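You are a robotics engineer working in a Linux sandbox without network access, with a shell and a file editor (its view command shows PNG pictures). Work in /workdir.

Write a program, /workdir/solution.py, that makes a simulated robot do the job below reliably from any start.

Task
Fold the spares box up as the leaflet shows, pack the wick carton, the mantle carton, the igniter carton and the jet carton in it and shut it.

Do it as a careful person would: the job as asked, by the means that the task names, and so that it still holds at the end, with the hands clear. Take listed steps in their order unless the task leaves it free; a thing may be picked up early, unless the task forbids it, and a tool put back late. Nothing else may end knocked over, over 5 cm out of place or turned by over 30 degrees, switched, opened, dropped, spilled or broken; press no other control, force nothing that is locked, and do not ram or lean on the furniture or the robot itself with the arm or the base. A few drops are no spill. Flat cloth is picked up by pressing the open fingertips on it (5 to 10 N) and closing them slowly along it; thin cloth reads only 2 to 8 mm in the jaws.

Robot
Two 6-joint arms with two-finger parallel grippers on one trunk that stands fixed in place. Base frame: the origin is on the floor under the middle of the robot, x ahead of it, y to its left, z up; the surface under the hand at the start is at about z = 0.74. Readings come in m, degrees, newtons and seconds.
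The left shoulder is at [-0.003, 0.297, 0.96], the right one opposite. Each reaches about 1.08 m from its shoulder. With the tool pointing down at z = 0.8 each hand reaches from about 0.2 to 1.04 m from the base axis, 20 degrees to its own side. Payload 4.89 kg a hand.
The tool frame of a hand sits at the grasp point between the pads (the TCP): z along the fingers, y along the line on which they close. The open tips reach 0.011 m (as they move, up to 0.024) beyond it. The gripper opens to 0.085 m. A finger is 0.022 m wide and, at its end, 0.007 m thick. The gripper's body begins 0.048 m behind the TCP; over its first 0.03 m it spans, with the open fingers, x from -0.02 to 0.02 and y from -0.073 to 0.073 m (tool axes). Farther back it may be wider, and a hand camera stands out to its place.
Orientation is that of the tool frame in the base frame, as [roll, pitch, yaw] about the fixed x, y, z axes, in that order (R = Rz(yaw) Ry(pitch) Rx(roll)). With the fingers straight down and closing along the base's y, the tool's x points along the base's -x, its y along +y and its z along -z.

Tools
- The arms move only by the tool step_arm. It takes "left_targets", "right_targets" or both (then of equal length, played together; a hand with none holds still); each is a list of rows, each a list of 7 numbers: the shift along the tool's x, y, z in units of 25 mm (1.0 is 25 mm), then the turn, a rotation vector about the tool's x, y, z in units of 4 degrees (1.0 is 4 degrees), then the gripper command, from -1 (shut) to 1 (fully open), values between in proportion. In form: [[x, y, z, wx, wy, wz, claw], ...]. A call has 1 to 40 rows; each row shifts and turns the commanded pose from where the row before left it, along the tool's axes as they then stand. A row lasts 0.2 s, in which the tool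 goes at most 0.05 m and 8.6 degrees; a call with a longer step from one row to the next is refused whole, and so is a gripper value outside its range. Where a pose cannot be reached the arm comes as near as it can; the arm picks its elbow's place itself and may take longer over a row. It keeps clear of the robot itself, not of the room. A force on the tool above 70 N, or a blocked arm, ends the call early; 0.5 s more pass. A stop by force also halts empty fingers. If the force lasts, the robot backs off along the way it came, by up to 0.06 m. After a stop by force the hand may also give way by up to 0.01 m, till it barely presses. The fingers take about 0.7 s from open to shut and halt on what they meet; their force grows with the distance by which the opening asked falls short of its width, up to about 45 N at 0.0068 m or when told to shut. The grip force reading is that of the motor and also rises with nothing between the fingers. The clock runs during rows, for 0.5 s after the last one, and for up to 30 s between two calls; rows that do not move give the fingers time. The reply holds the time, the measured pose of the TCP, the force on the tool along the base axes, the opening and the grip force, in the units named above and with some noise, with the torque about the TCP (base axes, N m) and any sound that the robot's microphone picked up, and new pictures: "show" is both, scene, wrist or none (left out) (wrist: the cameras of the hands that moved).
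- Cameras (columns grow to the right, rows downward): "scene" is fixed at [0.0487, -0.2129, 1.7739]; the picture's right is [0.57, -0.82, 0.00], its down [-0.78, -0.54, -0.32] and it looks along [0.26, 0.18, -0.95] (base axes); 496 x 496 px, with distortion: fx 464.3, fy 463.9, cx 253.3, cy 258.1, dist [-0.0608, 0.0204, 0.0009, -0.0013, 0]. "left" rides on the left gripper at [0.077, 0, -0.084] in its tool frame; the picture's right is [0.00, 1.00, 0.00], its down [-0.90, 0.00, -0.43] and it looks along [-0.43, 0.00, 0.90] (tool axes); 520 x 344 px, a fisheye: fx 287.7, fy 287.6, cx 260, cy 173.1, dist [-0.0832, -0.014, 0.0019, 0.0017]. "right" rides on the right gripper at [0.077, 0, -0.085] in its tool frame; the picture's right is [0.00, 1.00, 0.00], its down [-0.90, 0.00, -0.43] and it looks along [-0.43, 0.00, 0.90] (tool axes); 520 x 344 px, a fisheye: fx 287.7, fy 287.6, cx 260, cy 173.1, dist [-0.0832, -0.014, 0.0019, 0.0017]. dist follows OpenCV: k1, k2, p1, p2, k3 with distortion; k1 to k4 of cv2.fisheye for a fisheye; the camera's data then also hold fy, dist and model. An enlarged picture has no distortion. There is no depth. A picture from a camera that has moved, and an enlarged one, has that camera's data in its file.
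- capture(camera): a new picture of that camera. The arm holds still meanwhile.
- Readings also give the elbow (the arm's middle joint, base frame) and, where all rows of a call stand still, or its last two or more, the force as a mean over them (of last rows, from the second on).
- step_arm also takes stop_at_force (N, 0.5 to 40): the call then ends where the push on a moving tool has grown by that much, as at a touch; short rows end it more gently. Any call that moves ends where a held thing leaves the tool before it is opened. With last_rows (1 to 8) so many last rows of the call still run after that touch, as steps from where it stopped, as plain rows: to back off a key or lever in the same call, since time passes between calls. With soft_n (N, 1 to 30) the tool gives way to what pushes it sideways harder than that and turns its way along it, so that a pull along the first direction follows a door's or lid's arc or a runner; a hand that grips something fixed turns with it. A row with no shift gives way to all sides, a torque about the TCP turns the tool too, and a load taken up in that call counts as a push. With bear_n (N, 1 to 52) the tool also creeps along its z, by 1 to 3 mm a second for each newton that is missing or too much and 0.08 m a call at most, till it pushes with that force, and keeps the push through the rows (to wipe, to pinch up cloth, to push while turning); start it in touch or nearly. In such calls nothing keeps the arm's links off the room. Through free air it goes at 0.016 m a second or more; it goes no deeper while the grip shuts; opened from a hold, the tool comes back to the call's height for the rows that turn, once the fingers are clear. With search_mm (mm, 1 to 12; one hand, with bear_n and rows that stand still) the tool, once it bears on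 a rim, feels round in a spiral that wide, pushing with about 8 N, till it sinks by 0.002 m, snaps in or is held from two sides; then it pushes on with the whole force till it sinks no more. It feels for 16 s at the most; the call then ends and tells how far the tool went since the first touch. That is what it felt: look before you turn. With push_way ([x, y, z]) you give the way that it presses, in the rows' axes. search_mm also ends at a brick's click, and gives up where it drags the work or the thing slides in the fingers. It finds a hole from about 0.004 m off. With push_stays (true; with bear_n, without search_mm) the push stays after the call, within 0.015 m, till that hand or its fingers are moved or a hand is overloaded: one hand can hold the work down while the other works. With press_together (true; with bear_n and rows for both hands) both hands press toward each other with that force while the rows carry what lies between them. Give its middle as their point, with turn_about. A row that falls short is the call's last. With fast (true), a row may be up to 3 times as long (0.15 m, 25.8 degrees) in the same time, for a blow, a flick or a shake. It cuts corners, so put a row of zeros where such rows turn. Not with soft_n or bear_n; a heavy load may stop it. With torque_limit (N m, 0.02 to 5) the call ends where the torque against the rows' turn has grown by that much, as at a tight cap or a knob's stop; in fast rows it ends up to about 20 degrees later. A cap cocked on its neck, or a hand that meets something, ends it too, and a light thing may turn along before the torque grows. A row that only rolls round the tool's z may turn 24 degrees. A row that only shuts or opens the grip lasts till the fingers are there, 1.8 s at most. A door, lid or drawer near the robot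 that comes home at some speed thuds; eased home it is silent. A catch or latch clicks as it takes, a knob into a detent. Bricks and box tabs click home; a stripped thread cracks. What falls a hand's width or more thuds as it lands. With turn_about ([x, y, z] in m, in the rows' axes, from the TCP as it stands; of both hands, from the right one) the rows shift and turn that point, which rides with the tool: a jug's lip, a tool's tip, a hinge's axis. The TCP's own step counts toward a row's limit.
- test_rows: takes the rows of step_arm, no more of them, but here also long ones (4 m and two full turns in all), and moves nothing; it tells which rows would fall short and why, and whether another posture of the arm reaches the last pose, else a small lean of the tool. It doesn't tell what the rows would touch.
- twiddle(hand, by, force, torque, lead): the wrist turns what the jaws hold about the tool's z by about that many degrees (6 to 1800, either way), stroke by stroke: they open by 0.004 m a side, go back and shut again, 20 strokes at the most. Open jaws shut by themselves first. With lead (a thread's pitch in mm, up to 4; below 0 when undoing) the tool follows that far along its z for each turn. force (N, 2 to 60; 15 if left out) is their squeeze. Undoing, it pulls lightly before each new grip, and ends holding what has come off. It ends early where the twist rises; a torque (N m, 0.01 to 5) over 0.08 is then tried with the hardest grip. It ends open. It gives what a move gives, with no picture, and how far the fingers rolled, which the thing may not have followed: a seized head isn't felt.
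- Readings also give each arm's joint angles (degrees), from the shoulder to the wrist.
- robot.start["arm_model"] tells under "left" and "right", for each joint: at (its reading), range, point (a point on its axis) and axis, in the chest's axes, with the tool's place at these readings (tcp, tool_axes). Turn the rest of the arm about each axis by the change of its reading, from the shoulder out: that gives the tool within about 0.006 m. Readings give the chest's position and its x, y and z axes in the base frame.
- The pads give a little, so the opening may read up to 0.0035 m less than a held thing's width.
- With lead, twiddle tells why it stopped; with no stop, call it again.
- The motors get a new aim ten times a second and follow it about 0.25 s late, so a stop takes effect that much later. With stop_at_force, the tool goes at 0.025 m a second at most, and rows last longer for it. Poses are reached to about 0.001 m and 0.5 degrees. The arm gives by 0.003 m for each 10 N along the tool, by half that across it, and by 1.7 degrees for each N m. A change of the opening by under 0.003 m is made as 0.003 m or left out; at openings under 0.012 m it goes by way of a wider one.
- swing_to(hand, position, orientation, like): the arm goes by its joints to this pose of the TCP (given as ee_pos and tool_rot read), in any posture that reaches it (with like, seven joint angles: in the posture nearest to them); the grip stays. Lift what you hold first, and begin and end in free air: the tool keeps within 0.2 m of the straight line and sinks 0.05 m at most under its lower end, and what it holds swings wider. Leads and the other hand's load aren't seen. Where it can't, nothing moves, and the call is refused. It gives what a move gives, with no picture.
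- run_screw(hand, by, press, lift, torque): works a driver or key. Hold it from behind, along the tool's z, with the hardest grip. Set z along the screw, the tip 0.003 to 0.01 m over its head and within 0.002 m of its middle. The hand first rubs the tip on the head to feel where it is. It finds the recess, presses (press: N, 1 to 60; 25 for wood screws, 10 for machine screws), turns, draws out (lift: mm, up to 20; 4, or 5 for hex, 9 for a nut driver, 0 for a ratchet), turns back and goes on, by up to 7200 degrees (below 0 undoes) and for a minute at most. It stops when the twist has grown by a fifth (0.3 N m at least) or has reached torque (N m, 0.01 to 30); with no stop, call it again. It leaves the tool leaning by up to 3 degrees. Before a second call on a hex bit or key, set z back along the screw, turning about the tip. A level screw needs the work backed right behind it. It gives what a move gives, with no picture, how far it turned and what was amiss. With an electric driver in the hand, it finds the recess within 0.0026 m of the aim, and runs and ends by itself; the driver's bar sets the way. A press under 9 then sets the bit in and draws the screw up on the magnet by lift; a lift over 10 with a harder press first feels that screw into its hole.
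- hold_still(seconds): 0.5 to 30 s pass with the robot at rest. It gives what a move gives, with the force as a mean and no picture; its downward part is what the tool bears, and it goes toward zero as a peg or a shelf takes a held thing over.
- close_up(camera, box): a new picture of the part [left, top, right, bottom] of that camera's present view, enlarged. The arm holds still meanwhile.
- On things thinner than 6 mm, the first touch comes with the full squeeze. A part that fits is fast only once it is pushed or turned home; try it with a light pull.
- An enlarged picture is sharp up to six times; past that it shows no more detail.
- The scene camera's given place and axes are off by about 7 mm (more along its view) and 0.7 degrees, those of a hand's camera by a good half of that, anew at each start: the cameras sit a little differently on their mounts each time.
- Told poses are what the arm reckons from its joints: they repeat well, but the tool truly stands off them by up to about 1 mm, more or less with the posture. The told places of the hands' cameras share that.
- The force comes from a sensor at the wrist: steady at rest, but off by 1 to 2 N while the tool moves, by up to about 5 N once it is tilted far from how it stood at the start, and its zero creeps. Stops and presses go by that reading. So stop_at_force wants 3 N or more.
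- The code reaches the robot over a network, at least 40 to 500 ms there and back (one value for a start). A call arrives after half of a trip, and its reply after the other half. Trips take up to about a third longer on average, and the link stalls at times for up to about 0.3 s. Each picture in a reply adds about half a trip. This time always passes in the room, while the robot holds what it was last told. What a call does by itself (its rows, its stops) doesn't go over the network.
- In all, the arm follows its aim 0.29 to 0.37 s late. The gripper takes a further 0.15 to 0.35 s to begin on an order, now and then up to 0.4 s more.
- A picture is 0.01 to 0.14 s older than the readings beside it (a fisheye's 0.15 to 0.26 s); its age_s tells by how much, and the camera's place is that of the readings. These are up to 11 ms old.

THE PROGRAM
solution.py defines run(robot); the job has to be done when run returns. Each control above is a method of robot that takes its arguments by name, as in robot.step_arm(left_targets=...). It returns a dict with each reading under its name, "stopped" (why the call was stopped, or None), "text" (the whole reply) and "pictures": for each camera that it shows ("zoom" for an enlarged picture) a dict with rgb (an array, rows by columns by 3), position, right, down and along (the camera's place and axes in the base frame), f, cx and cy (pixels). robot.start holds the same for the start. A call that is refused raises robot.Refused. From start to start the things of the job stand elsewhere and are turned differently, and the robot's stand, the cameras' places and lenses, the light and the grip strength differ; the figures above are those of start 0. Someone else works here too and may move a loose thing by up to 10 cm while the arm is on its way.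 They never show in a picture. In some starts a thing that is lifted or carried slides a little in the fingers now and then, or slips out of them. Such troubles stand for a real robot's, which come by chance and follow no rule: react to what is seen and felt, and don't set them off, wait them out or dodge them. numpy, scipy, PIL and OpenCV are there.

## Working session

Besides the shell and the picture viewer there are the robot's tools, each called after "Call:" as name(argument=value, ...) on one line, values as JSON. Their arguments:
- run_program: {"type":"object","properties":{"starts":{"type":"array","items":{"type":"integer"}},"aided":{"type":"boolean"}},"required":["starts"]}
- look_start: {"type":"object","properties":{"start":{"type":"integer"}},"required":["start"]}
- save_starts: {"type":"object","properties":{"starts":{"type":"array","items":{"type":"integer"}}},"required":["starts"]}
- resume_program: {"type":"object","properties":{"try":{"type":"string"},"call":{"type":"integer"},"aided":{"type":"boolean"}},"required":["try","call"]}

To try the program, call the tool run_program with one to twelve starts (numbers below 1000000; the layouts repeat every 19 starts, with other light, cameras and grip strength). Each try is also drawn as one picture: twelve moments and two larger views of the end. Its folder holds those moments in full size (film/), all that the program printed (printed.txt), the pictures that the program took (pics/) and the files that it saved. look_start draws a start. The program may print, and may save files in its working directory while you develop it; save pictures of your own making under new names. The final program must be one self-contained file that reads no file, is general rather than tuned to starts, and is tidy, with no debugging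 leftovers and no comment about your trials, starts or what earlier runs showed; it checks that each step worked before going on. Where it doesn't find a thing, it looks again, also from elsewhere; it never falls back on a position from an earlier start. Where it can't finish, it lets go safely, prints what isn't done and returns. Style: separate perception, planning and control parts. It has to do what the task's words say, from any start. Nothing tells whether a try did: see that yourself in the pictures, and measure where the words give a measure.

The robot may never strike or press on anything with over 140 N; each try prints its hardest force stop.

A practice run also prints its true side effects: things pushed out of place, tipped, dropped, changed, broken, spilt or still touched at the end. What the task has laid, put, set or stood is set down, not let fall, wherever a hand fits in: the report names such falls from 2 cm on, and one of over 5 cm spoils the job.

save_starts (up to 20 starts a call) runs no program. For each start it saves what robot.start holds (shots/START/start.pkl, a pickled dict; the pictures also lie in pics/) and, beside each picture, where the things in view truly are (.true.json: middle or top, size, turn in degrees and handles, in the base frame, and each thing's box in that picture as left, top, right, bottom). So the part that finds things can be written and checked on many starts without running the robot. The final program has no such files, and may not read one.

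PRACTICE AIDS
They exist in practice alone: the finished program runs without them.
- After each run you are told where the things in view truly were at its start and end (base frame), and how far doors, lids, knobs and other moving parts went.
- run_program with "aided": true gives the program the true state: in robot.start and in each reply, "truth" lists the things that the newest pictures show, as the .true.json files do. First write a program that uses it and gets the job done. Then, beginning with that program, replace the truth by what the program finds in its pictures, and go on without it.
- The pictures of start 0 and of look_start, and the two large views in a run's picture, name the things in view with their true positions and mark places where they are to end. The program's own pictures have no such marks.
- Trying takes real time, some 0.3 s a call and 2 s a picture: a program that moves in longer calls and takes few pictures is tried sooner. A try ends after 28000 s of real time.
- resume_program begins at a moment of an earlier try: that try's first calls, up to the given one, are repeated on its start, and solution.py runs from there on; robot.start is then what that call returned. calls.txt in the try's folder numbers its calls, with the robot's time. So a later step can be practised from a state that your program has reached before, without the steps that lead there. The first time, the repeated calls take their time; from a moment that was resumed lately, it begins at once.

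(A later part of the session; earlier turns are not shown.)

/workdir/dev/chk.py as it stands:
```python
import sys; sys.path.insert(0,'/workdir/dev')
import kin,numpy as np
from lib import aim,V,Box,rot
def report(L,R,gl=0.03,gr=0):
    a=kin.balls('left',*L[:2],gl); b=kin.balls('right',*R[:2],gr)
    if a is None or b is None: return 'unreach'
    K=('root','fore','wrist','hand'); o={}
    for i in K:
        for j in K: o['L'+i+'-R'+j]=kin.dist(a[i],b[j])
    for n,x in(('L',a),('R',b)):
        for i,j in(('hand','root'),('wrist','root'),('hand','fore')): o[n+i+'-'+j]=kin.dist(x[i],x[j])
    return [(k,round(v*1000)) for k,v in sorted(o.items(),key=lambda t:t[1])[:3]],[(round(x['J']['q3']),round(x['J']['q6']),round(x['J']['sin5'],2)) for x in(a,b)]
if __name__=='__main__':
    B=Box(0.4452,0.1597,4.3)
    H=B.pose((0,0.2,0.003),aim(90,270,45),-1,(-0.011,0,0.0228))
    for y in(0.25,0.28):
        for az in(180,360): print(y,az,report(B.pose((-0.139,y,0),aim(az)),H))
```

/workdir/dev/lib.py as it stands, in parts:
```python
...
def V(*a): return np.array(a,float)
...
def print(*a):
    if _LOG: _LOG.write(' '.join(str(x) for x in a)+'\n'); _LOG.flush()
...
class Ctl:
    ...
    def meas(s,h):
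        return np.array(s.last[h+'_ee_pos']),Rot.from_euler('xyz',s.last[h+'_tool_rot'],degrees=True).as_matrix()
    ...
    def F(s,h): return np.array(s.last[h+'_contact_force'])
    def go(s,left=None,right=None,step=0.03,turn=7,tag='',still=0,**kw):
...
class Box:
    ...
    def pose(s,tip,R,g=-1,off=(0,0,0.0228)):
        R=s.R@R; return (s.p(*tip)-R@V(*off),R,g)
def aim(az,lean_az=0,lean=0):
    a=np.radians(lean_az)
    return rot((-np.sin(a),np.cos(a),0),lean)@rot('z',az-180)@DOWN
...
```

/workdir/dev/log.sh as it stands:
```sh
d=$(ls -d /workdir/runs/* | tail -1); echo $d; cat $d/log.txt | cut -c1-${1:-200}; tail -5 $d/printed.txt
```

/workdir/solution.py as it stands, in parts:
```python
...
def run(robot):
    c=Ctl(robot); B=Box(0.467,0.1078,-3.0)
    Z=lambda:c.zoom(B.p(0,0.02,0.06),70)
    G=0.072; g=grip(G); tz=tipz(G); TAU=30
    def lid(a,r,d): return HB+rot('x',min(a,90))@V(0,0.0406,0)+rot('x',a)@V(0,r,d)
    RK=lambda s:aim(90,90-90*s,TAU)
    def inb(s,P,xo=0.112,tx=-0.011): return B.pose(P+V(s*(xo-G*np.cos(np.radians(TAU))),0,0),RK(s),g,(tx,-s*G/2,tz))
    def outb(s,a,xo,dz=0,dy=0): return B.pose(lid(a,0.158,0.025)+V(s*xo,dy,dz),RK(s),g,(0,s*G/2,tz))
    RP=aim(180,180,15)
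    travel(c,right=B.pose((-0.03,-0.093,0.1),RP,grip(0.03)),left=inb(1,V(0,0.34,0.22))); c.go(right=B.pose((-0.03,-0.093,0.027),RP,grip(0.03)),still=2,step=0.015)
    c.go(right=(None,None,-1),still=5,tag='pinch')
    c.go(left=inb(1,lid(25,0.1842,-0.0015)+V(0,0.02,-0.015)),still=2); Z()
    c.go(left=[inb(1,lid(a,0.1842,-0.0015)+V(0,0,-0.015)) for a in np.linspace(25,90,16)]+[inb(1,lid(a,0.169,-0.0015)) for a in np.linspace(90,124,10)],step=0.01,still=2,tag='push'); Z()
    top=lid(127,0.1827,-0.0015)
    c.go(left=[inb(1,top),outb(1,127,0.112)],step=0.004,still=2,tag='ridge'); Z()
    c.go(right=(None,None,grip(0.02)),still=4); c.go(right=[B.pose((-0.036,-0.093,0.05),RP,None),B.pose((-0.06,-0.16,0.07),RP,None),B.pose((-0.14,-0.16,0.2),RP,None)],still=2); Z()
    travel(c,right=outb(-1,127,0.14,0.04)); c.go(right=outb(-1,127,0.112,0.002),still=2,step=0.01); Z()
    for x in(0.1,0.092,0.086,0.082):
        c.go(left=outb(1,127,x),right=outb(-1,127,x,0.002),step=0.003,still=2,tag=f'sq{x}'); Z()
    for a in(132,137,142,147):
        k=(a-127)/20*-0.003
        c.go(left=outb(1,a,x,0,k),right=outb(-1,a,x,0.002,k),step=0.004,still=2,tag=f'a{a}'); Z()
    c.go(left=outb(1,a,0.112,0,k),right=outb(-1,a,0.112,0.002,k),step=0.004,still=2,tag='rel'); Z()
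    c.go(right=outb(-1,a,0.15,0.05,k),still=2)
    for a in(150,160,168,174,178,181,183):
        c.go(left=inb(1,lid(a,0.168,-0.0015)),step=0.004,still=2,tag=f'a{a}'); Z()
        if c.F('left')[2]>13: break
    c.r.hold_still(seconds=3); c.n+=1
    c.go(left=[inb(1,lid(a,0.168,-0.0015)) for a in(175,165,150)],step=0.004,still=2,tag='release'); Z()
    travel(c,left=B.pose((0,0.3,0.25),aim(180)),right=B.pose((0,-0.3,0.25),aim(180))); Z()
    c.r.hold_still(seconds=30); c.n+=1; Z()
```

Call:
resume_program(try="035_start1", call=302, aided=true)

```text
start 1: the program ran to its end; ended at 865 s after 58 calls; force stops 0; side effects: none; picture: runs/036_start1/film.png
truly, at the start (base frame, m): spares box middle [0.446, 0.158, 0.741], turned 5.0 degrees; wick carton middle [0.553, -0.18, 0.759], turned -86.0 degrees; spares box inside top [0.446, 0.16, 0.743], turned 5.0 degrees; mantle carton middle [0.486, -0.184, 0.759], turned -86.0 degrees; igniter carton middle [0.414, -0.189, 0.759], turned -86.0 degrees; jet carton middle [0.346, -0.194, 0.759], turned -86.0 degrees; spares box right back ear middle [0.548, 0.283, 0.741], turned to 0.0 degrees (shut 90.0, open 0.0); spares box right side middle [0.558, 0.167, 0.741], turned to 0.0 degrees (shut 90.0, open 0.0); spares box back wall middle [0.437, 0.275, 0.741], turned to -0.0 degrees (shut 90.0, open 0.0); spares box right lid wing middle [0.53, 0.397, 0.741], turned to 0.0 degrees (shut 90.0, open 0.0); spares box right front ear middle [0.567, 0.049, 0.741], turned to 0.0 degrees (shut 90.0, open 0.0); spares box lid middle [0.428, 0.386, 0.741], turned to 0.0 degrees (shut 90.0, open 0.0); spares box front wall middle [0.455, 0.041, 0.741], turned to -0.0 degrees (shut 90.0, open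 0.0); spares box wall top middle [0.457, 0.018, 0.741], turned to 0.0 degrees (shut 90.0, open 0.0); spares box left back ear middle [0.326, 0.265, 0.741], turned to 0.0 degrees (shut 90.0, open 0.0); spares box left side middle [0.335, 0.149, 0.741], turned to 0.0 degrees (shut 90.0, open 0.0)
truly, at the end (base frame, m): spares box middle [0.47, 0.12, 0.741], turned -2.0 degrees; spares box inside top [0.47, 0.122, 0.743], turned -2.0 degrees; spares board middle [0.448, -0.187, 0.745], turned -86.0 degrees; spares box back wall middle [0.474, 0.216, 0.762], turned to 90.6 degrees (shut 90.0, open 0.0); spares box wall top middle [0.466, 0.027, 0.782], turned to 90.4 degrees (shut 90.0, open 0.0); spares box left back ear middle [0.405, 0.216, 0.762], turned to 90.0 degrees (shut 90.0, open 0.0); spares box front wall middle [0.465, 0.023, 0.762], turned to 89.3 degrees (shut 90.0, open 0.0); spares box inner wall middle [0.466, 0.031, 0.762], turned to 88.6 degrees (shut 90.0, open 0.0); spares box lid flap middle [0.466, 0.037, 0.759], turned to 100.9 degrees (shut 90.0, open 0.0); spares box lid middle [0.47, 0.125, 0.778], turned to 91.6 degrees (shut 90.0, open 0.0); spares box leaflet middle [0.748, -0.039, 0.873], turned -87.0 degrees; spares box right lid wing middle [0.557, 0.119, 0.763], turned to 87.2 degrees (shut 90.0, open 0.0); spares box left lid wing middle [0.382, 0.126, 0.763], turned to 87.3 degrees (shut 90.0, open 0.0); spares box right side middle [0.561, 0.116, 0.762], turned to 89.2 degrees (shut 90.0, open 0.0); spares box left side middle [0.378, 0.124, 0.762], turned to 90.0 degrees (shut 90.0, open 0.0)
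truly, parts that move: spares box right back ear turns from 90 (shut) to 0 (open) degrees: 0 at the start, 0 to 90.1 on the way, 90 at the end; spares box right side turns from 90 (shut) to 0 (open) degrees: 0 at the start, 0 to 89.9 on the way, 89.2 at the end; spares box back wall turns from 90 (shut) to 0 (open) degrees: -0 at the start, -0 to 90.6 on the way, 90.6 at the end; spares box right lid wing turns from 90 (shut) to 0 (open) degrees: 0 at the start, 0 to 92.2 on the way, 87.2 at the end; spares box right front ear turns from 90 (shut) to 0 (open) degrees: 0 at the start, 0 to 0 on the way, 0 at the end; spares box lid turns from 90 (shut) to 0 (open) degrees: 0 at the start, -1.7 to 91.6 on the way, 91.6 at the end; spares box front wall turns from 90 (shut) to 0 (open) degrees: -0 at the start, -0 to 89.6 on the way, 89.3 at the end; spares box wall top turns from 90 (shut) to 0 (open) degrees: 0 at the start, 0 to 92.3 on the way, 90.4 at the end
```

```bash
cd /workdir && bash dev/log.sh 170 | grep -v '^\[\]\|^\[rise\|^\[above\|^\[low\|^\[hold [al]' | sed 's/RS=90 //;s/LS=90 //;s/FW=89 //;s/WT=92 //;s/IW=87 //'
```

```text
/workdir/runs/036_start1
[pinch] #3 r: e=(0.5,-0.4,-0.3) a=0.3 F=(-0.2,-0.3,1.1) g=10   
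     LB=84 IW=88 LID=-2 FL=101 RW=45 [([0.467, 0.108, 0.742], -3.0, 0)]
[push] #8 l: e=(0.2,1.3,-0.6) a=0.1 F=(-0.7,0.5,1.1) g=72   
     RB=90 FW=90 IW=88 LID=33 FL=101 LW=53 RW=45 [([0.467, 0.108, 0.742], -3.0, 0)]
[ridge] #10 l: e=(-0.1,0.7,-0.4) a=0.2 F=(-0.5,-0.4,1.2) g=72   
     LB=90 IW=88 LID=36 FL=101 LW=53 RW=45 [([0.467, 0.109, 0.742], -3.0, 0)]
     RB=90 WT=90 IW=89 BW=91 LID=36 FL=101 LW=53 RW=45 [([0.467, 0.109, 0.741], -3.0, 0)]
     RB=90 WT=90 IW=89 LID=36 FL=101 LW=53 RW=45 [([0.467, 0.109, 0.741], -3.0, 0)]
[sq0.1] #18 l: e=(1.3,1.5,-0.8) a=0.2 F=(4.2,-0.4,1.8) g=73 r: e=(-1.2,0.3,0.0) a=0.1 F=(-4.1,-0.5,-0.3) g=73   
     RB=90 WT=90 IW=89 LID=36 FL=101 LW=79 RW=48 [([0.46, 0.112, 0.741], -4.0, 0)]
[sq0.092] #20 l: e=(2.2,0.9,0.2) a=0.1 F=(5.8,-0.8,1.6) g=74 r: e=(-2.4,0.3,-0.4) a=0.4 F=(-8.0,-0.4,-0.7) g=74   
     RB=90 WT=90 IW=89 LID=36 FL=101 LW=94 RW=60 [([0.458, 0.112, 0.741], -4.0, 0)]
[sq0.086] #22 l: e=(2.5,1.1,-0.2) a=0.1 F=(6.5,-0.7,2.2) g=75 r: e=(-2.9,-0.2,-0.2) a=0.4 F=(-8.5,-0.2,-1.2) g=74   
     RB=90 WT=90 IW=89 LID=36 FL=101 LW=106 RW=75 [([0.46, 0.113, 0.741], -3.0, 0)]
[sq0.082] #24 cl=16 l: e=(2.1,1.5,-0.1) a=0.1 F=(6.3,-1.5,2.0) g=75 r: e=(-2.8,0.4,0.1) a=0.4 F=(-8.4,-0.8,1.1) g=74   
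     RB=90 WT=90 IW=89 LID=36 FL=101 LW=113 RW=88 [([0.462, 0.113, 0.741], -3.0, 0)]
[a132] #26 cl=16 l: e=(2.2,1.5,-0.0) a=0.3 F=(5.1,-1.9,2.1) g=75 r: e=(-2.7,0.1,-0.0) a=0.3 F=(-6.3,0.2,1.2) g=74   
     RB=90 WT=90 IW=89 LID=41 FL=101 LW=112 RW=89 [([0.462, 0.113, 0.741], -3.0, 0)]
[a137] #28 cl=16 l: e=(1.6,1.1,-0.2) a=0.2 F=(6.4,-0.6,1.4) g=75 r: e=(-2.3,-0.1,0.0) a=0.3 F=(-6.6,0.0,0.6) g=74   
     RB=90 WT=90 IW=89 LID=47 FL=101 LW=112 RW=90 [([0.462, 0.113, 0.741], -3.0, 0)]
[a142] #30 cl=16 l: e=(2.0,1.4,-0.1) a=0.1 F=(5.7,-0.7,1.3) g=74 r: e=(-2.4,-0.0,-0.2) a=0.3 F=(-6.1,0.1,-0.1) g=74   
     RB=90 WT=90 IW=89 LID=52 FL=101 LW=111 RW=90 [([0.462, 0.113, 0.741], -3.0, 0)]
[a147] #32 cl=16 l: e=(2.4,2.0,-0.3) a=0.5 F=(3.1,-1.2,1.2) g=73 r: e=(-3.8,0.7,0.1) a=0.6 F=(-5.1,-0.2,0.2) g=73  stopped in row 5 (left hand): the held thing left the t
[a147+] #33 cl=16 l: e=(1.2,-0.0,-0.2) a=0.5 F=(6.1,-0.5,-1.0) g=73 r: e=(-0.6,0.5,0.6) a=0.5 F=(-7.6,0.1,1.5) g=74   
     RB=90 WT=90 IW=89 LID=56 FL=101 LW=111 RW=92 [([0.465, 0.112, 0.741], -4.0, 0)]
[rel] #35 l: e=(-1.2,0.4,0.3) a=0.1 F=(-1.0,-0.2,0.3) g=72 r: e=(2.0,-0.0,0.4) a=0.4 F=(0.0,-0.6,0.3) g=72   
     RS=89 RB=90 WT=90 IW=89 LID=56 FL=101 LW=87 RW=86 [([0.469, 0.111, 0.741], -3.0, 0)]
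[a150] #38 l: e=(-1.1,0.6,0.1) a=0.2 F=(0.1,-0.5,1.0) g=72   
     RS=89 RB=90 WT=90 IW=89 LID=62 FL=101 LW=87 RW=86 [([0.469, 0.122, 0.741], -2.0, 0)]
[a160] #40 l: e=(-0.9,-0.2,-0.4) a=0.3 F=(-0.8,0.1,1.4) g=72   
     RS=89 RB=90 WT=90 IW=89 LID=71 FL=101 LW=87 RW=86 [([0.469, 0.121, 0.741], -2.0, 0)]
[a168] #42 l: e=(-1.2,0.3,0.3) a=0.3 F=(0.0,0.5,1.0) g=72   
     RS=89 RB=90 WT=90 IW=89 LID=78 FL=101 LW=87 RW=87 [([0.469, 0.12, 0.741], -3.0, 0)]
[a174] #44 l: e=(-1.2,-0.1,0.0) a=0.3 F=(-0.3,-0.8,1.6) g=72   
     RS=89 RB=90 WT=90 IW=89 LID=84 FL=101 LW=87 RW=87 [([0.469, 0.12, 0.741], -3.0, 0)]
[a178] #46 l: e=(-1.2,0.1,0.2) a=0.4 F=(-0.3,-0.7,1.2) g=72   
     RS=89 RB=90 WT=90 IW=89 LID=88 FL=101 LW=87 RW=87 [([0.469, 0.12, 0.741], -3.0, 0)]
[a181] #48 l: e=(-1.0,0.0,0.8) a=0.4 F=(-1.1,-0.5,3.0) g=72   
     RS=89 RB=90 WT=90 IW=89 LID=90 FL=101 LW=87 RW=87 [([0.469, 0.12, 0.741], -3.0, 0)]
[a183] #50 l: e=(0.4,-0.2,3.1) a=0.2 F=(0.6,-0.2,7.5) g=74   
     RS=89 RB=90 WT=90 IW=89 LID=91 FL=101 LW=87 RW=87 [([0.47, 0.12, 0.741], -2.0, 0)]
[release] #53 l: e=(-0.5,0.4,-0.4) a=0.2 F=(-0.3,-0.7,-0.3) g=72   
     RS=89 RB=90 WT=90 IW=89 LID=92 FL=101 LW=87 RW=87 [([0.47, 0.12, 0.741], -2.0, 0)]
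     RB=90 LB=90 WT=90 IW=89 BW=91 LID=92 FL=101 [([0.47, 0.12, 0.741], -2.0, 0)]
     RB=90 LB=90 WT=90 IW=89 BW=91 LID=92 FL=101 [([0.47, 0.12, 0.741], -2.0, 0)]
```

```bash
cd /workdir && cp solution.py dev/close_k.py
python3 - <<'E'
s=open('solution.py').read()
s=s.replace("    RP=aim(180,180,15)\n","    def flat(a,xo,dz=0,dy=0): return B.pose(lid(a,0.15,0.027)+V(-xo,dy,dz),aim(180,180,6),-1,(-0.011,0,0.0228))\n    RP=aim(180,180,15)\n")
s=s.replace("outb(-1,127,0.14,0.04)","flat(127,0.14,0.04)").replace("outb(-1,127,0.112,0.002)","flat(127,0.112)").replace("outb(-1,127,x,0.002)","flat(127,x)").replace("outb(-1,a,x,0.002,k)","flat(a,x,0,k)").replace("outb(-1,a,0.112,0.002,k)","flat(a,0.112,0,k)").replace("outb(-1,a,0.15,0.05,k)","flat(a,0.15,0.05,k)")
s=s.replace("(0.1,0.092,0.086,0.082)","(0.1,0.092,0.088,0.085,0.083)").replace("(132,137,142,147)","(137,147)")
s=s.replace("for a in(150,160,168,174,178,181,183):","for a in(160,168,174,178,181,183):").replace("        if c.F('left')[2]>13","        if a<179: c.go(left=inb(1,lid(a-8,0.168,-0.0015)),step=0.004,still=10,tag='up'); Z()\n        if c.F('left')[2]>13")
s=s.replace("    c.r.hold_still(seconds=30); c.n+=1; Z()\n","    robot.capture(camera='scene')\n")
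open('solution.py','w').write(s)
E
```

```text
(no output)
```

Call:
resume_program(try="035_start1", call=302, aided=true)

```text
start 1: the program ran to its end; ended at 849 s after 61 calls; force stops 0; side effects: none; picture: runs/037_start1/film.png
truly, at the start (base frame, m): spares box middle [0.446, 0.158, 0.741], turned 5.0 degrees; wick carton middle [0.553, -0.18, 0.759], turned -86.0 degrees; spares box inside top [0.446, 0.16, 0.743], turned 5.0 degrees; mantle carton middle [0.486, -0.184, 0.759], turned -86.0 degrees; igniter carton middle [0.414, -0.189, 0.759], turned -86.0 degrees; jet carton middle [0.346, -0.194, 0.759], turned -86.0 degrees; spares box right back ear middle [0.548, 0.283, 0.741], turned to 0.0 degrees (shut 90.0, open 0.0); spares box right side middle [0.558, 0.167, 0.741], turned to 0.0 degrees (shut 90.0, open 0.0); spares box back wall middle [0.437, 0.275, 0.741], turned to -0.0 degrees (shut 90.0, open 0.0); spares box right lid wing middle [0.53, 0.397, 0.741], turned to 0.0 degrees (shut 90.0, open 0.0); spares box right front ear middle [0.567, 0.049, 0.741], turned to 0.0 degrees (shut 90.0, open 0.0); spares box lid middle [0.428, 0.386, 0.741], turned to 0.0 degrees (shut 90.0, open 0.0); spares box front wall middle [0.455, 0.041, 0.741], turned to -0.0 degrees (shut 90.0, open 0.0); spares box wall top middle [0.457, 0.018, 0.741], turned to 0.0 degrees (shut 90.0, open 0.0); spares box left back ear middle [0.326, 0.265, 0.741], turned to 0.0 degrees (shut 90.0, open 0.0); spares box left side middle [0.335, 0.149, 0.741], turned to 0.0 degrees (shut 90.0, open 0.0)
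truly, at the end (base frame, m): spares box middle [0.471, 0.114, 0.741], turned -5.0 degrees; wick carton middle [0.477, 0.123, 0.751], turned -4.0 degrees; spares box inside top [0.471, 0.116, 0.743], turned -5.0 degrees; mantle carton middle [0.503, 0.069, 0.751], turned -4.0 degrees; igniter carton middle [0.476, 0.17, 0.751], turned -5.0 degrees; jet carton middle [0.438, 0.073, 0.751], turned -4.0 degrees; spares board middle [0.448, -0.187, 0.745], turned -86.0 degrees; spares box lid flap middle [0.463, 0.031, 0.801], turned to 100.9 degrees (shut 90.0, open 0.0); spares box wall top middle [0.462, 0.021, 0.782], turned to 90.4 degrees (shut 90.0, open 0.0); spares box front wall middle [0.462, 0.017, 0.762], turned to 89.3 degrees (shut 90.0, open 0.0); spares box inner wall middle [0.463, 0.025, 0.762], turned to 88.6 degrees (shut 90.0, open 0.0); spares box left front ear middle [0.396, 0.027, 0.762], turned to 89.5 degrees (shut 90.0, open 0.0); spares box back wall middle [0.479, 0.21, 0.762], turned to 90.6 degrees (shut 90.0, open 0.0); spares box left back ear middle [0.411, 0.213, 0.762], turned to 90.0 degrees (shut 90.0, open 0.0); spares box right back ear middle [0.547, 0.201, 0.762], turned to 90.0 degrees (shut 90.0, open 0.0); spares box leaflet middle [0.748, -0.039, 0.873], turned -87.0 degrees
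truly, parts that move: spares box right back ear turns from 90 (shut) to 0 (open) degrees: 0 at the start, 0 to 90.1 on the way, 90 at the end; spares box right side turns from 90 (shut) to 0 (open) degrees: 0 at the start, 0 to 89.9 on the way, 89 at the end; spares box back wall turns from 90 (shut) to 0 (open) degrees: -0 at the start, -0 to 90.6 on the way, 90.6 at the end; spares box right lid wing turns from 90 (shut) to 0 (open) degrees: 0 at the start, 0 to 97.8 on the way, 86.7 at the end; spares box right front ear turns from 90 (shut) to 0 (open) degrees: 0 at the start, 0 to 0 on the way, 0 at the end; spares box lid turns from 90 (shut) to 0 (open) degrees: 0 at the start, -1.7 to 78.3 on the way, 78.2 at the end; spares box front wall turns from 90 (shut) to 0 (open) degrees: -0 at the start, -0 to 89.6 on the way, 89.3 at the end; spares box wall top turns from 90 (shut) to 0 (open) degrees: 0 at the start, 0 to 92.2 on the way, 90.4 at the end
```

```bash
cd /workdir && bash dev/log.sh 170 | grep -v '^\[\]\|^\[rise\|^\[above\|^\[low\|^\[hold [al]' | sed 's/RS=90 //;s/LS=90 //;s/FW=89 //;s/WT=9. //;s/IW=8. //;s/RB=90 //' | tail -42
```

```text
     BW=90 LID=37 FL=101 LW=53 RW=45 [([0.467, 0.109, 0.741], -3.0, 0)]
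     LF=90 LB=90 LID=37 FL=101 LW=53 RW=45 [([0.467, 0.109, 0.741], -3.0, 0)]
[sq0.1] #18 l: e=(1.3,1.0,-0.3) a=0.2 F=(4.2,-0.3,1.8) g=73 r: e=(-0.7,-0.6,-1.0) a=0.6 F=(-4.7,-1.1,-0.1) g=0   
     LF=90 LB=90 LID=36 FL=101 LW=82 RW=48 [([0.46, 0.111, 0.741], -4.0, 0)]
[sq0.092] #20 l: e=(2.2,1.0,0.1) a=0.1 F=(6.3,-0.6,1.7) g=74 r: e=(-1.8,-0.1,-0.8) a=0.5 F=(-7.6,-0.2,-1.1) g=0   
     LF=90 LB=90 LID=36 FL=101 LW=96 RW=62 [([0.458, 0.113, 0.742], -4.0, 0)]
[sq0.088] #22 l: e=(2.1,1.5,-0.1) a=0.1 F=(6.3,-0.6,2.1) g=76 r: e=(-1.6,-0.3,-0.5) a=0.4 F=(-8.4,-0.5,-0.7) g=0   
     LF=90 LB=90 LID=36 FL=101 LW=96 RW=78 [([0.462, 0.113, 0.742], -3.0, 0)]
[sq0.085] #24 l: e=(2.3,1.3,-0.2) a=0.1 F=(7.2,-1.2,1.1) g=76 r: e=(-1.7,-0.0,-0.1) a=0.4 F=(-8.4,0.1,-0.7) g=0   
     LF=90 LB=90 LID=36 FL=101 LW=96 RW=90 [([0.465, 0.113, 0.742], -3.0, 0)]
[sq0.083] #26 l: e=(3.1,1.0,-0.2) a=0.3 F=(8.9,-0.8,0.5) g=76 r: e=(-2.5,0.4,-0.4) a=0.5 F=(-10.3,1.1,-0.1) g=0   
     LF=90 LB=90 LID=36 FL=101 LW=96 RW=95 [([0.466, 0.113, 0.742], -3.0, 0)]
[a137] #28 l: e=(3.1,1.4,0.5) a=0.4 F=(7.5,0.3,3.0) g=76 r: e=(-2.2,0.0,-0.4) a=0.4 F=(-7.8,0.5,-1.4) g=0   
     LF=90 LID=46 FL=101 LW=96 RW=96 [([0.468, 0.114, 0.742], -4.0, 0)]
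[a147] #30 l: e=(4.5,3.3,3.6) a=0.7 F=(3.5,-0.6,1.2) g=72 r: e=(-2.1,1.4,2.6) a=0.6 F=(-4.7,0.1,-0.6) g=0  stopped in row 8 (left hand): the held thing left the tool; the
[a147+] #31 l: e=(1.5,0.3,1.0) a=0.5 F=(7.1,-0.2,1.3) g=73 r: e=(-1.2,0.2,-0.3) a=0.2 F=(-8.4,-0.2,0.9) g=0   
     LF=90 LID=56 FL=101 LW=97 RW=98 [([0.469, 0.113, 0.742], -5.0, 0)]
[rel] #33 l: e=(-1.6,-0.1,-0.1) a=0.4 F=(-0.7,-0.3,0.2) g=72 r: e=(1.0,0.5,0.9) a=0.0 F=(-0.2,0.0,0.7) g=0   
     LF=90 LID=56 FL=101 LW=87 RW=87 [([0.47, 0.113, 0.741], -5.0, 0)]
[a160] #36 l: e=(-1.8,0.3,0.2) a=0.4 F=(-0.3,-1.1,1.5) g=72   
     RS=89 LF=90 LID=70 FL=101 LW=87 RW=86 [([0.47, 0.116, 0.741], -4.0, 0)]
[up] #38 l: e=(-1.2,0.2,0.6) a=0.4 F=(-0.4,-0.6,0.1) g=72   
     RS=89 LS=89 LID=70 FL=101 LW=87 RW=86 [([0.47, 0.116, 0.741], -4.0, 0)]
[a168] #40 l: e=(-2.7,-0.4,0.3) a=0.4 F=(-0.3,0.3,1.0) g=72   
     RS=89 LF=90 LID=78 FL=101 LW=87 RW=87 [([0.471, 0.114, 0.741], -5.0, 0)]
[up] #42 l: e=(-2.8,0.1,-0.4) a=0.4 F=(-0.2,-0.7,-0.1) g=72   
     RS=89 LF=90 LID=78 FL=101 LW=87 RW=87 [([0.471, 0.114, 0.741], -5.0, 0)]
[a174] #44 l: e=(-2.8,3.4,16.9) a=0.4 F=(-0.1,0.4,1.1) g=72   
     RS=89 LF=90 LID=78 FL=101 LW=87 RW=87 [([0.471, 0.114, 0.741], -5.0, 0)]
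[up] #46 l: e=(-2.6,3.2,16.1) a=0.4 F=(-0.3,-0.3,-0.1) g=72   
     RS=89 LF=90 LID=78 FL=101 LW=87 RW=87 [([0.471, 0.114, 0.741], -5.0, 0)]
[a178] #48 l: e=(-2.4,5.1,27.5) a=0.4 F=(-0.5,-0.7,1.6) g=72   
     RS=89 LF=90 LID=78 FL=101 LW=87 RW=87 [([0.471, 0.114, 0.741], -5.0, 0)]
[up] #50 l: e=(-2.4,4.3,27.7) a=0.4 F=(-0.5,-0.3,-0.4) g=72   
     RS=89 LF=90 LID=78 FL=101 LW=87 RW=87 [([0.471, 0.114, 0.741], -5.0, 0)]
[a181] #52 l: e=(-2.0,5.1,36.3) a=0.4 F=(0.1,-0.3,1.0) g=72   
     RS=89 LF=90 LID=78 FL=101 LW=87 RW=87 [([0.471, 0.114, 0.741], -5.0, 0)]
[a183] #54 l: e=(-2.1,5.0,42.2) a=0.4 F=(0.1,-0.4,0.9) g=72   
     RS=89 LF=90 LID=78 FL=101 LW=87 RW=87 [([0.471, 0.114, 0.741], -5.0, 0)]
[release] #57 l: e=(-1.1,6.0,42.1) a=0.4 F=(-0.4,-0.9,-0.1) g=72   
     RS=89 LS=89 LF=90 LID=78 FL=101 LW=87 RW=87 [([0.471, 0.114, 0.741], -5.0, 0)]
     LF=90 LB=90 BW=91 FL=101 [([0.471, 0.114, 0.741], -5.0, 0)]
```

```bash
cd /workdir && cp solution.py dev/close_k2.py && cat > solution.py <<'E'
import sys; sys.path.insert(0,'/workdir/dev')
from lib import *
from chk import report
def run(robot):
    c=Ctl(robot); print(c.last['text']); print(report(c.meas('left'),c.meas('right'),0.072,0))
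    p,R=c.meas('left')
    d=R.T@V(0,0,-0.006)/0.025
    r=robot.test_rows(left_targets=[[*map(float,d),0,0,0,0.7]]*10); print(r['text'])
    r=robot.step_arm(left_targets=[[*map(float,d),0,0,0,0.7]]*7); print(r['text'])
E
echo ok
```

```text
ok
```

Call:
resume_program(try="037_start1", call=345, aided=true)

```text
start 1: the program ran to its end; ended at 814 s after 2 calls; force stops 0; side effects: spares box lid is still touched; picture: runs/038_start1/film.png
truly, at the start (base frame, m): spares box middle [0.446, 0.158, 0.741], turned 5.0 degrees; wick carton middle [0.553, -0.18, 0.759], turned -86.0 degrees; spares box inside top [0.446, 0.16, 0.743], turned 5.0 degrees; mantle carton middle [0.486, -0.184, 0.759], turned -86.0 degrees; igniter carton middle [0.414, -0.189, 0.759], turned -86.0 degrees; jet carton middle [0.346, -0.194, 0.759], turned -86.0 degrees; spares box right back ear middle [0.548, 0.283, 0.741], turned to 0.0 degrees (shut 90.0, open 0.0); spares box right side middle [0.558, 0.167, 0.741], turned to 0.0 degrees (shut 90.0, open 0.0); spares box back wall middle [0.437, 0.275, 0.741], turned to -0.0 degrees (shut 90.0, open 0.0); spares box right lid wing middle [0.53, 0.397, 0.741], turned to 0.0 degrees (shut 90.0, open 0.0); spares box right front ear middle [0.567, 0.049, 0.741], turned to 0.0 degrees (shut 90.0, open 0.0); spares box lid middle [0.428, 0.386, 0.741], turned to 0.0 degrees (shut 90.0, open 0.0); spares box front wall middle [0.455, 0.041, 0.741], turned to -0.0 degrees (shut 90.0, open 0.0); spares box wall top middle [0.457, 0.018, 0.741], turned to 0.0 degrees (shut 90.0, open 0.0); spares box left back ear middle [0.326, 0.265, 0.741], turned to 0.0 degrees (shut 90.0, open 0.0); spares box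 left side middle [0.335, 0.149, 0.741], turned to 0.0 degrees (shut 90.0, open 0.0)
truly, at the end (base frame, m): spares box middle [0.471, 0.114, 0.741], turned -5.0 degrees; wick carton middle [0.477, 0.123, 0.751], turned -4.0 degrees; spares box inside top [0.471, 0.116, 0.743], turned -5.0 degrees; mantle carton middle [0.503, 0.069, 0.751], turned -4.0 degrees; igniter carton middle [0.476, 0.17, 0.751], turned -5.0 degrees; jet carton middle [0.438, 0.073, 0.751], turned -4.0 degrees; spares box right lid wing middle [0.558, 0.107, 0.782], turned to 86.8 degrees (shut 90.0, open 0.0); spares box right side middle [0.562, 0.106, 0.762], turned to 89.0 degrees (shut 90.0, open 0.0); spares box lid flap middle [0.463, 0.03, 0.796], turned to 100.9 degrees (shut 90.0, open 0.0); spares box wall top middle [0.462, 0.021, 0.782], turned to 90.4 degrees (shut 90.0, open 0.0); spares box inner wall middle [0.463, 0.025, 0.762], turned to 88.6 degrees (shut 90.0, open 0.0); spares box lid middle [0.471, 0.12, 0.797], turned to 79.9 degrees (shut 90.0, open 0.0); spares box front wall middle [0.462, 0.018, 0.762], turned to 89.3 degrees (shut 90.0, open 0.0); spares box right back ear middle [0.547, 0.201, 0.762], turned to 90.0 degrees (shut 90.0, open 0.0); spares box left front ear middle [0.396, 0.027, 0.762], turned to 89.5 degrees (shut 90.0, open 0.0); spares box left lid wing middle [0.383, 0.122, 0.782], turned to 86.8 degrees (shut 90.0, open 0.0)
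truly, parts that move: spares box right back ear turns from 90 (shut) to 0 (open) degrees: 0 at the start, 0 to 90.1 on the way, 90 at the end; spares box right side turns from 90 (shut) to 0 (open) degrees: 0 at the start, 0 to 89.9 on the way, 89 at the end; spares box back wall turns from 90 (shut) to 0 (open) degrees: -0 at the start, -0 to 90.5 on the way, 90.5 at the end; spares box right lid wing turns from 90 (shut) to 0 (open) degrees: 0 at the start, 0 to 97.8 on the way, 86.8 at the end; spares box right front ear turns from 90 (shut) to 0 (open) degrees: 0 at the start, 0 to 0 on the way, 0 at the end; spares box lid turns from 90 (shut) to 0 (open) degrees: 0 at the start, -1.7 to 79.9 on the way, 79.9 at the end; spares box front wall turns from 90 (shut) to 0 (open) degrees: -0 at the start, -0 to 89.6 on the way, 89.3 at the end; spares box wall top turns from 90 (shut) to 0 (open) degrees: 0 at the start, 0 to 92.2 on the way, 90.4 at the end
```

```bash
cd /workdir && bash dev/log.sh 400
```

```text
/workdir/runs/038_start1
3.53 times; it has an f, cx and cy of its own
([('Lhand-fore', 79), ('Rhand-fore', 79), ('Lhand-Rhand', 178)], [(79, -75, np.float64(0.99)), (112, -55, np.float64(1.0))])
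left hand would fall short: row 6, 7, 8, 9, 10 (row 6: the arm would meet the other arm; short by 0.005 m and 0.0 degrees; no clear posture reaches the last pose from here; it does with the tool turned by [-1.0, -15.0, 0.0] degrees about the base axes)
clock: 814.2
left_ee_pos: [0.5498, 0.053, 0.8051]
left_tool_rot: [-149.7, -0.2, 87.0]
left_contact_force: [-0.4, -1.0, 2.0]
left_ft_torque: [0.03, 0.0, -0.04]
left_finger_gap: 0.0721
left_grip_force: 0.3
left_joint angles: [20.7, 42.4, 0.0, 80.1, 93.4, 81.4, -74.5]
left_elbow: [0.3259, 0.3122, 1.274]
left hand out of reach, approached as far as the arm can: row 6 (row 6: the arm would meet the other arm; short by 0.005 m and 0.0 degrees)
right_ee_pos: [0.3022, 0.0696, 0.9128]
right_tool_rot: [-180.0, 6.0, 177.0]
right_contact_force: [-0.4, -0.3, 0.0]
right_ft_torque: [0.08, -0.01, 0.0]
right_finger_gap: 0.0
right_grip_force: 24.3
right_joint angles: [51.7, 13.5, 0.0, 111.6, 128.6, 94.9, 54.6]
right_elbow: [0.116, -0.338, 1.373]
left joints allow a turn about the tool's z of: [100.0, -250.0]
chest position: [0.0001, -0.0001, 0.9599]
chest axes: [[1.0, 0.0, 0.0001], [0.0, 1.0, 0.0], [-0.0001, 0.0, 1.0]]
```

```bash
cd /workdir; ls; wc -l dev/*.py
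```

```text
dev
pics
runs
shots
solution.py
start0
v
   35 dev/cam.py
   17 dev/chk.py
   33 dev/close_k.py
   35 dev/close_k2.py
   41 dev/kin.py
  243 dev/lib.py
   16 dev/mont.py
  420 total
```

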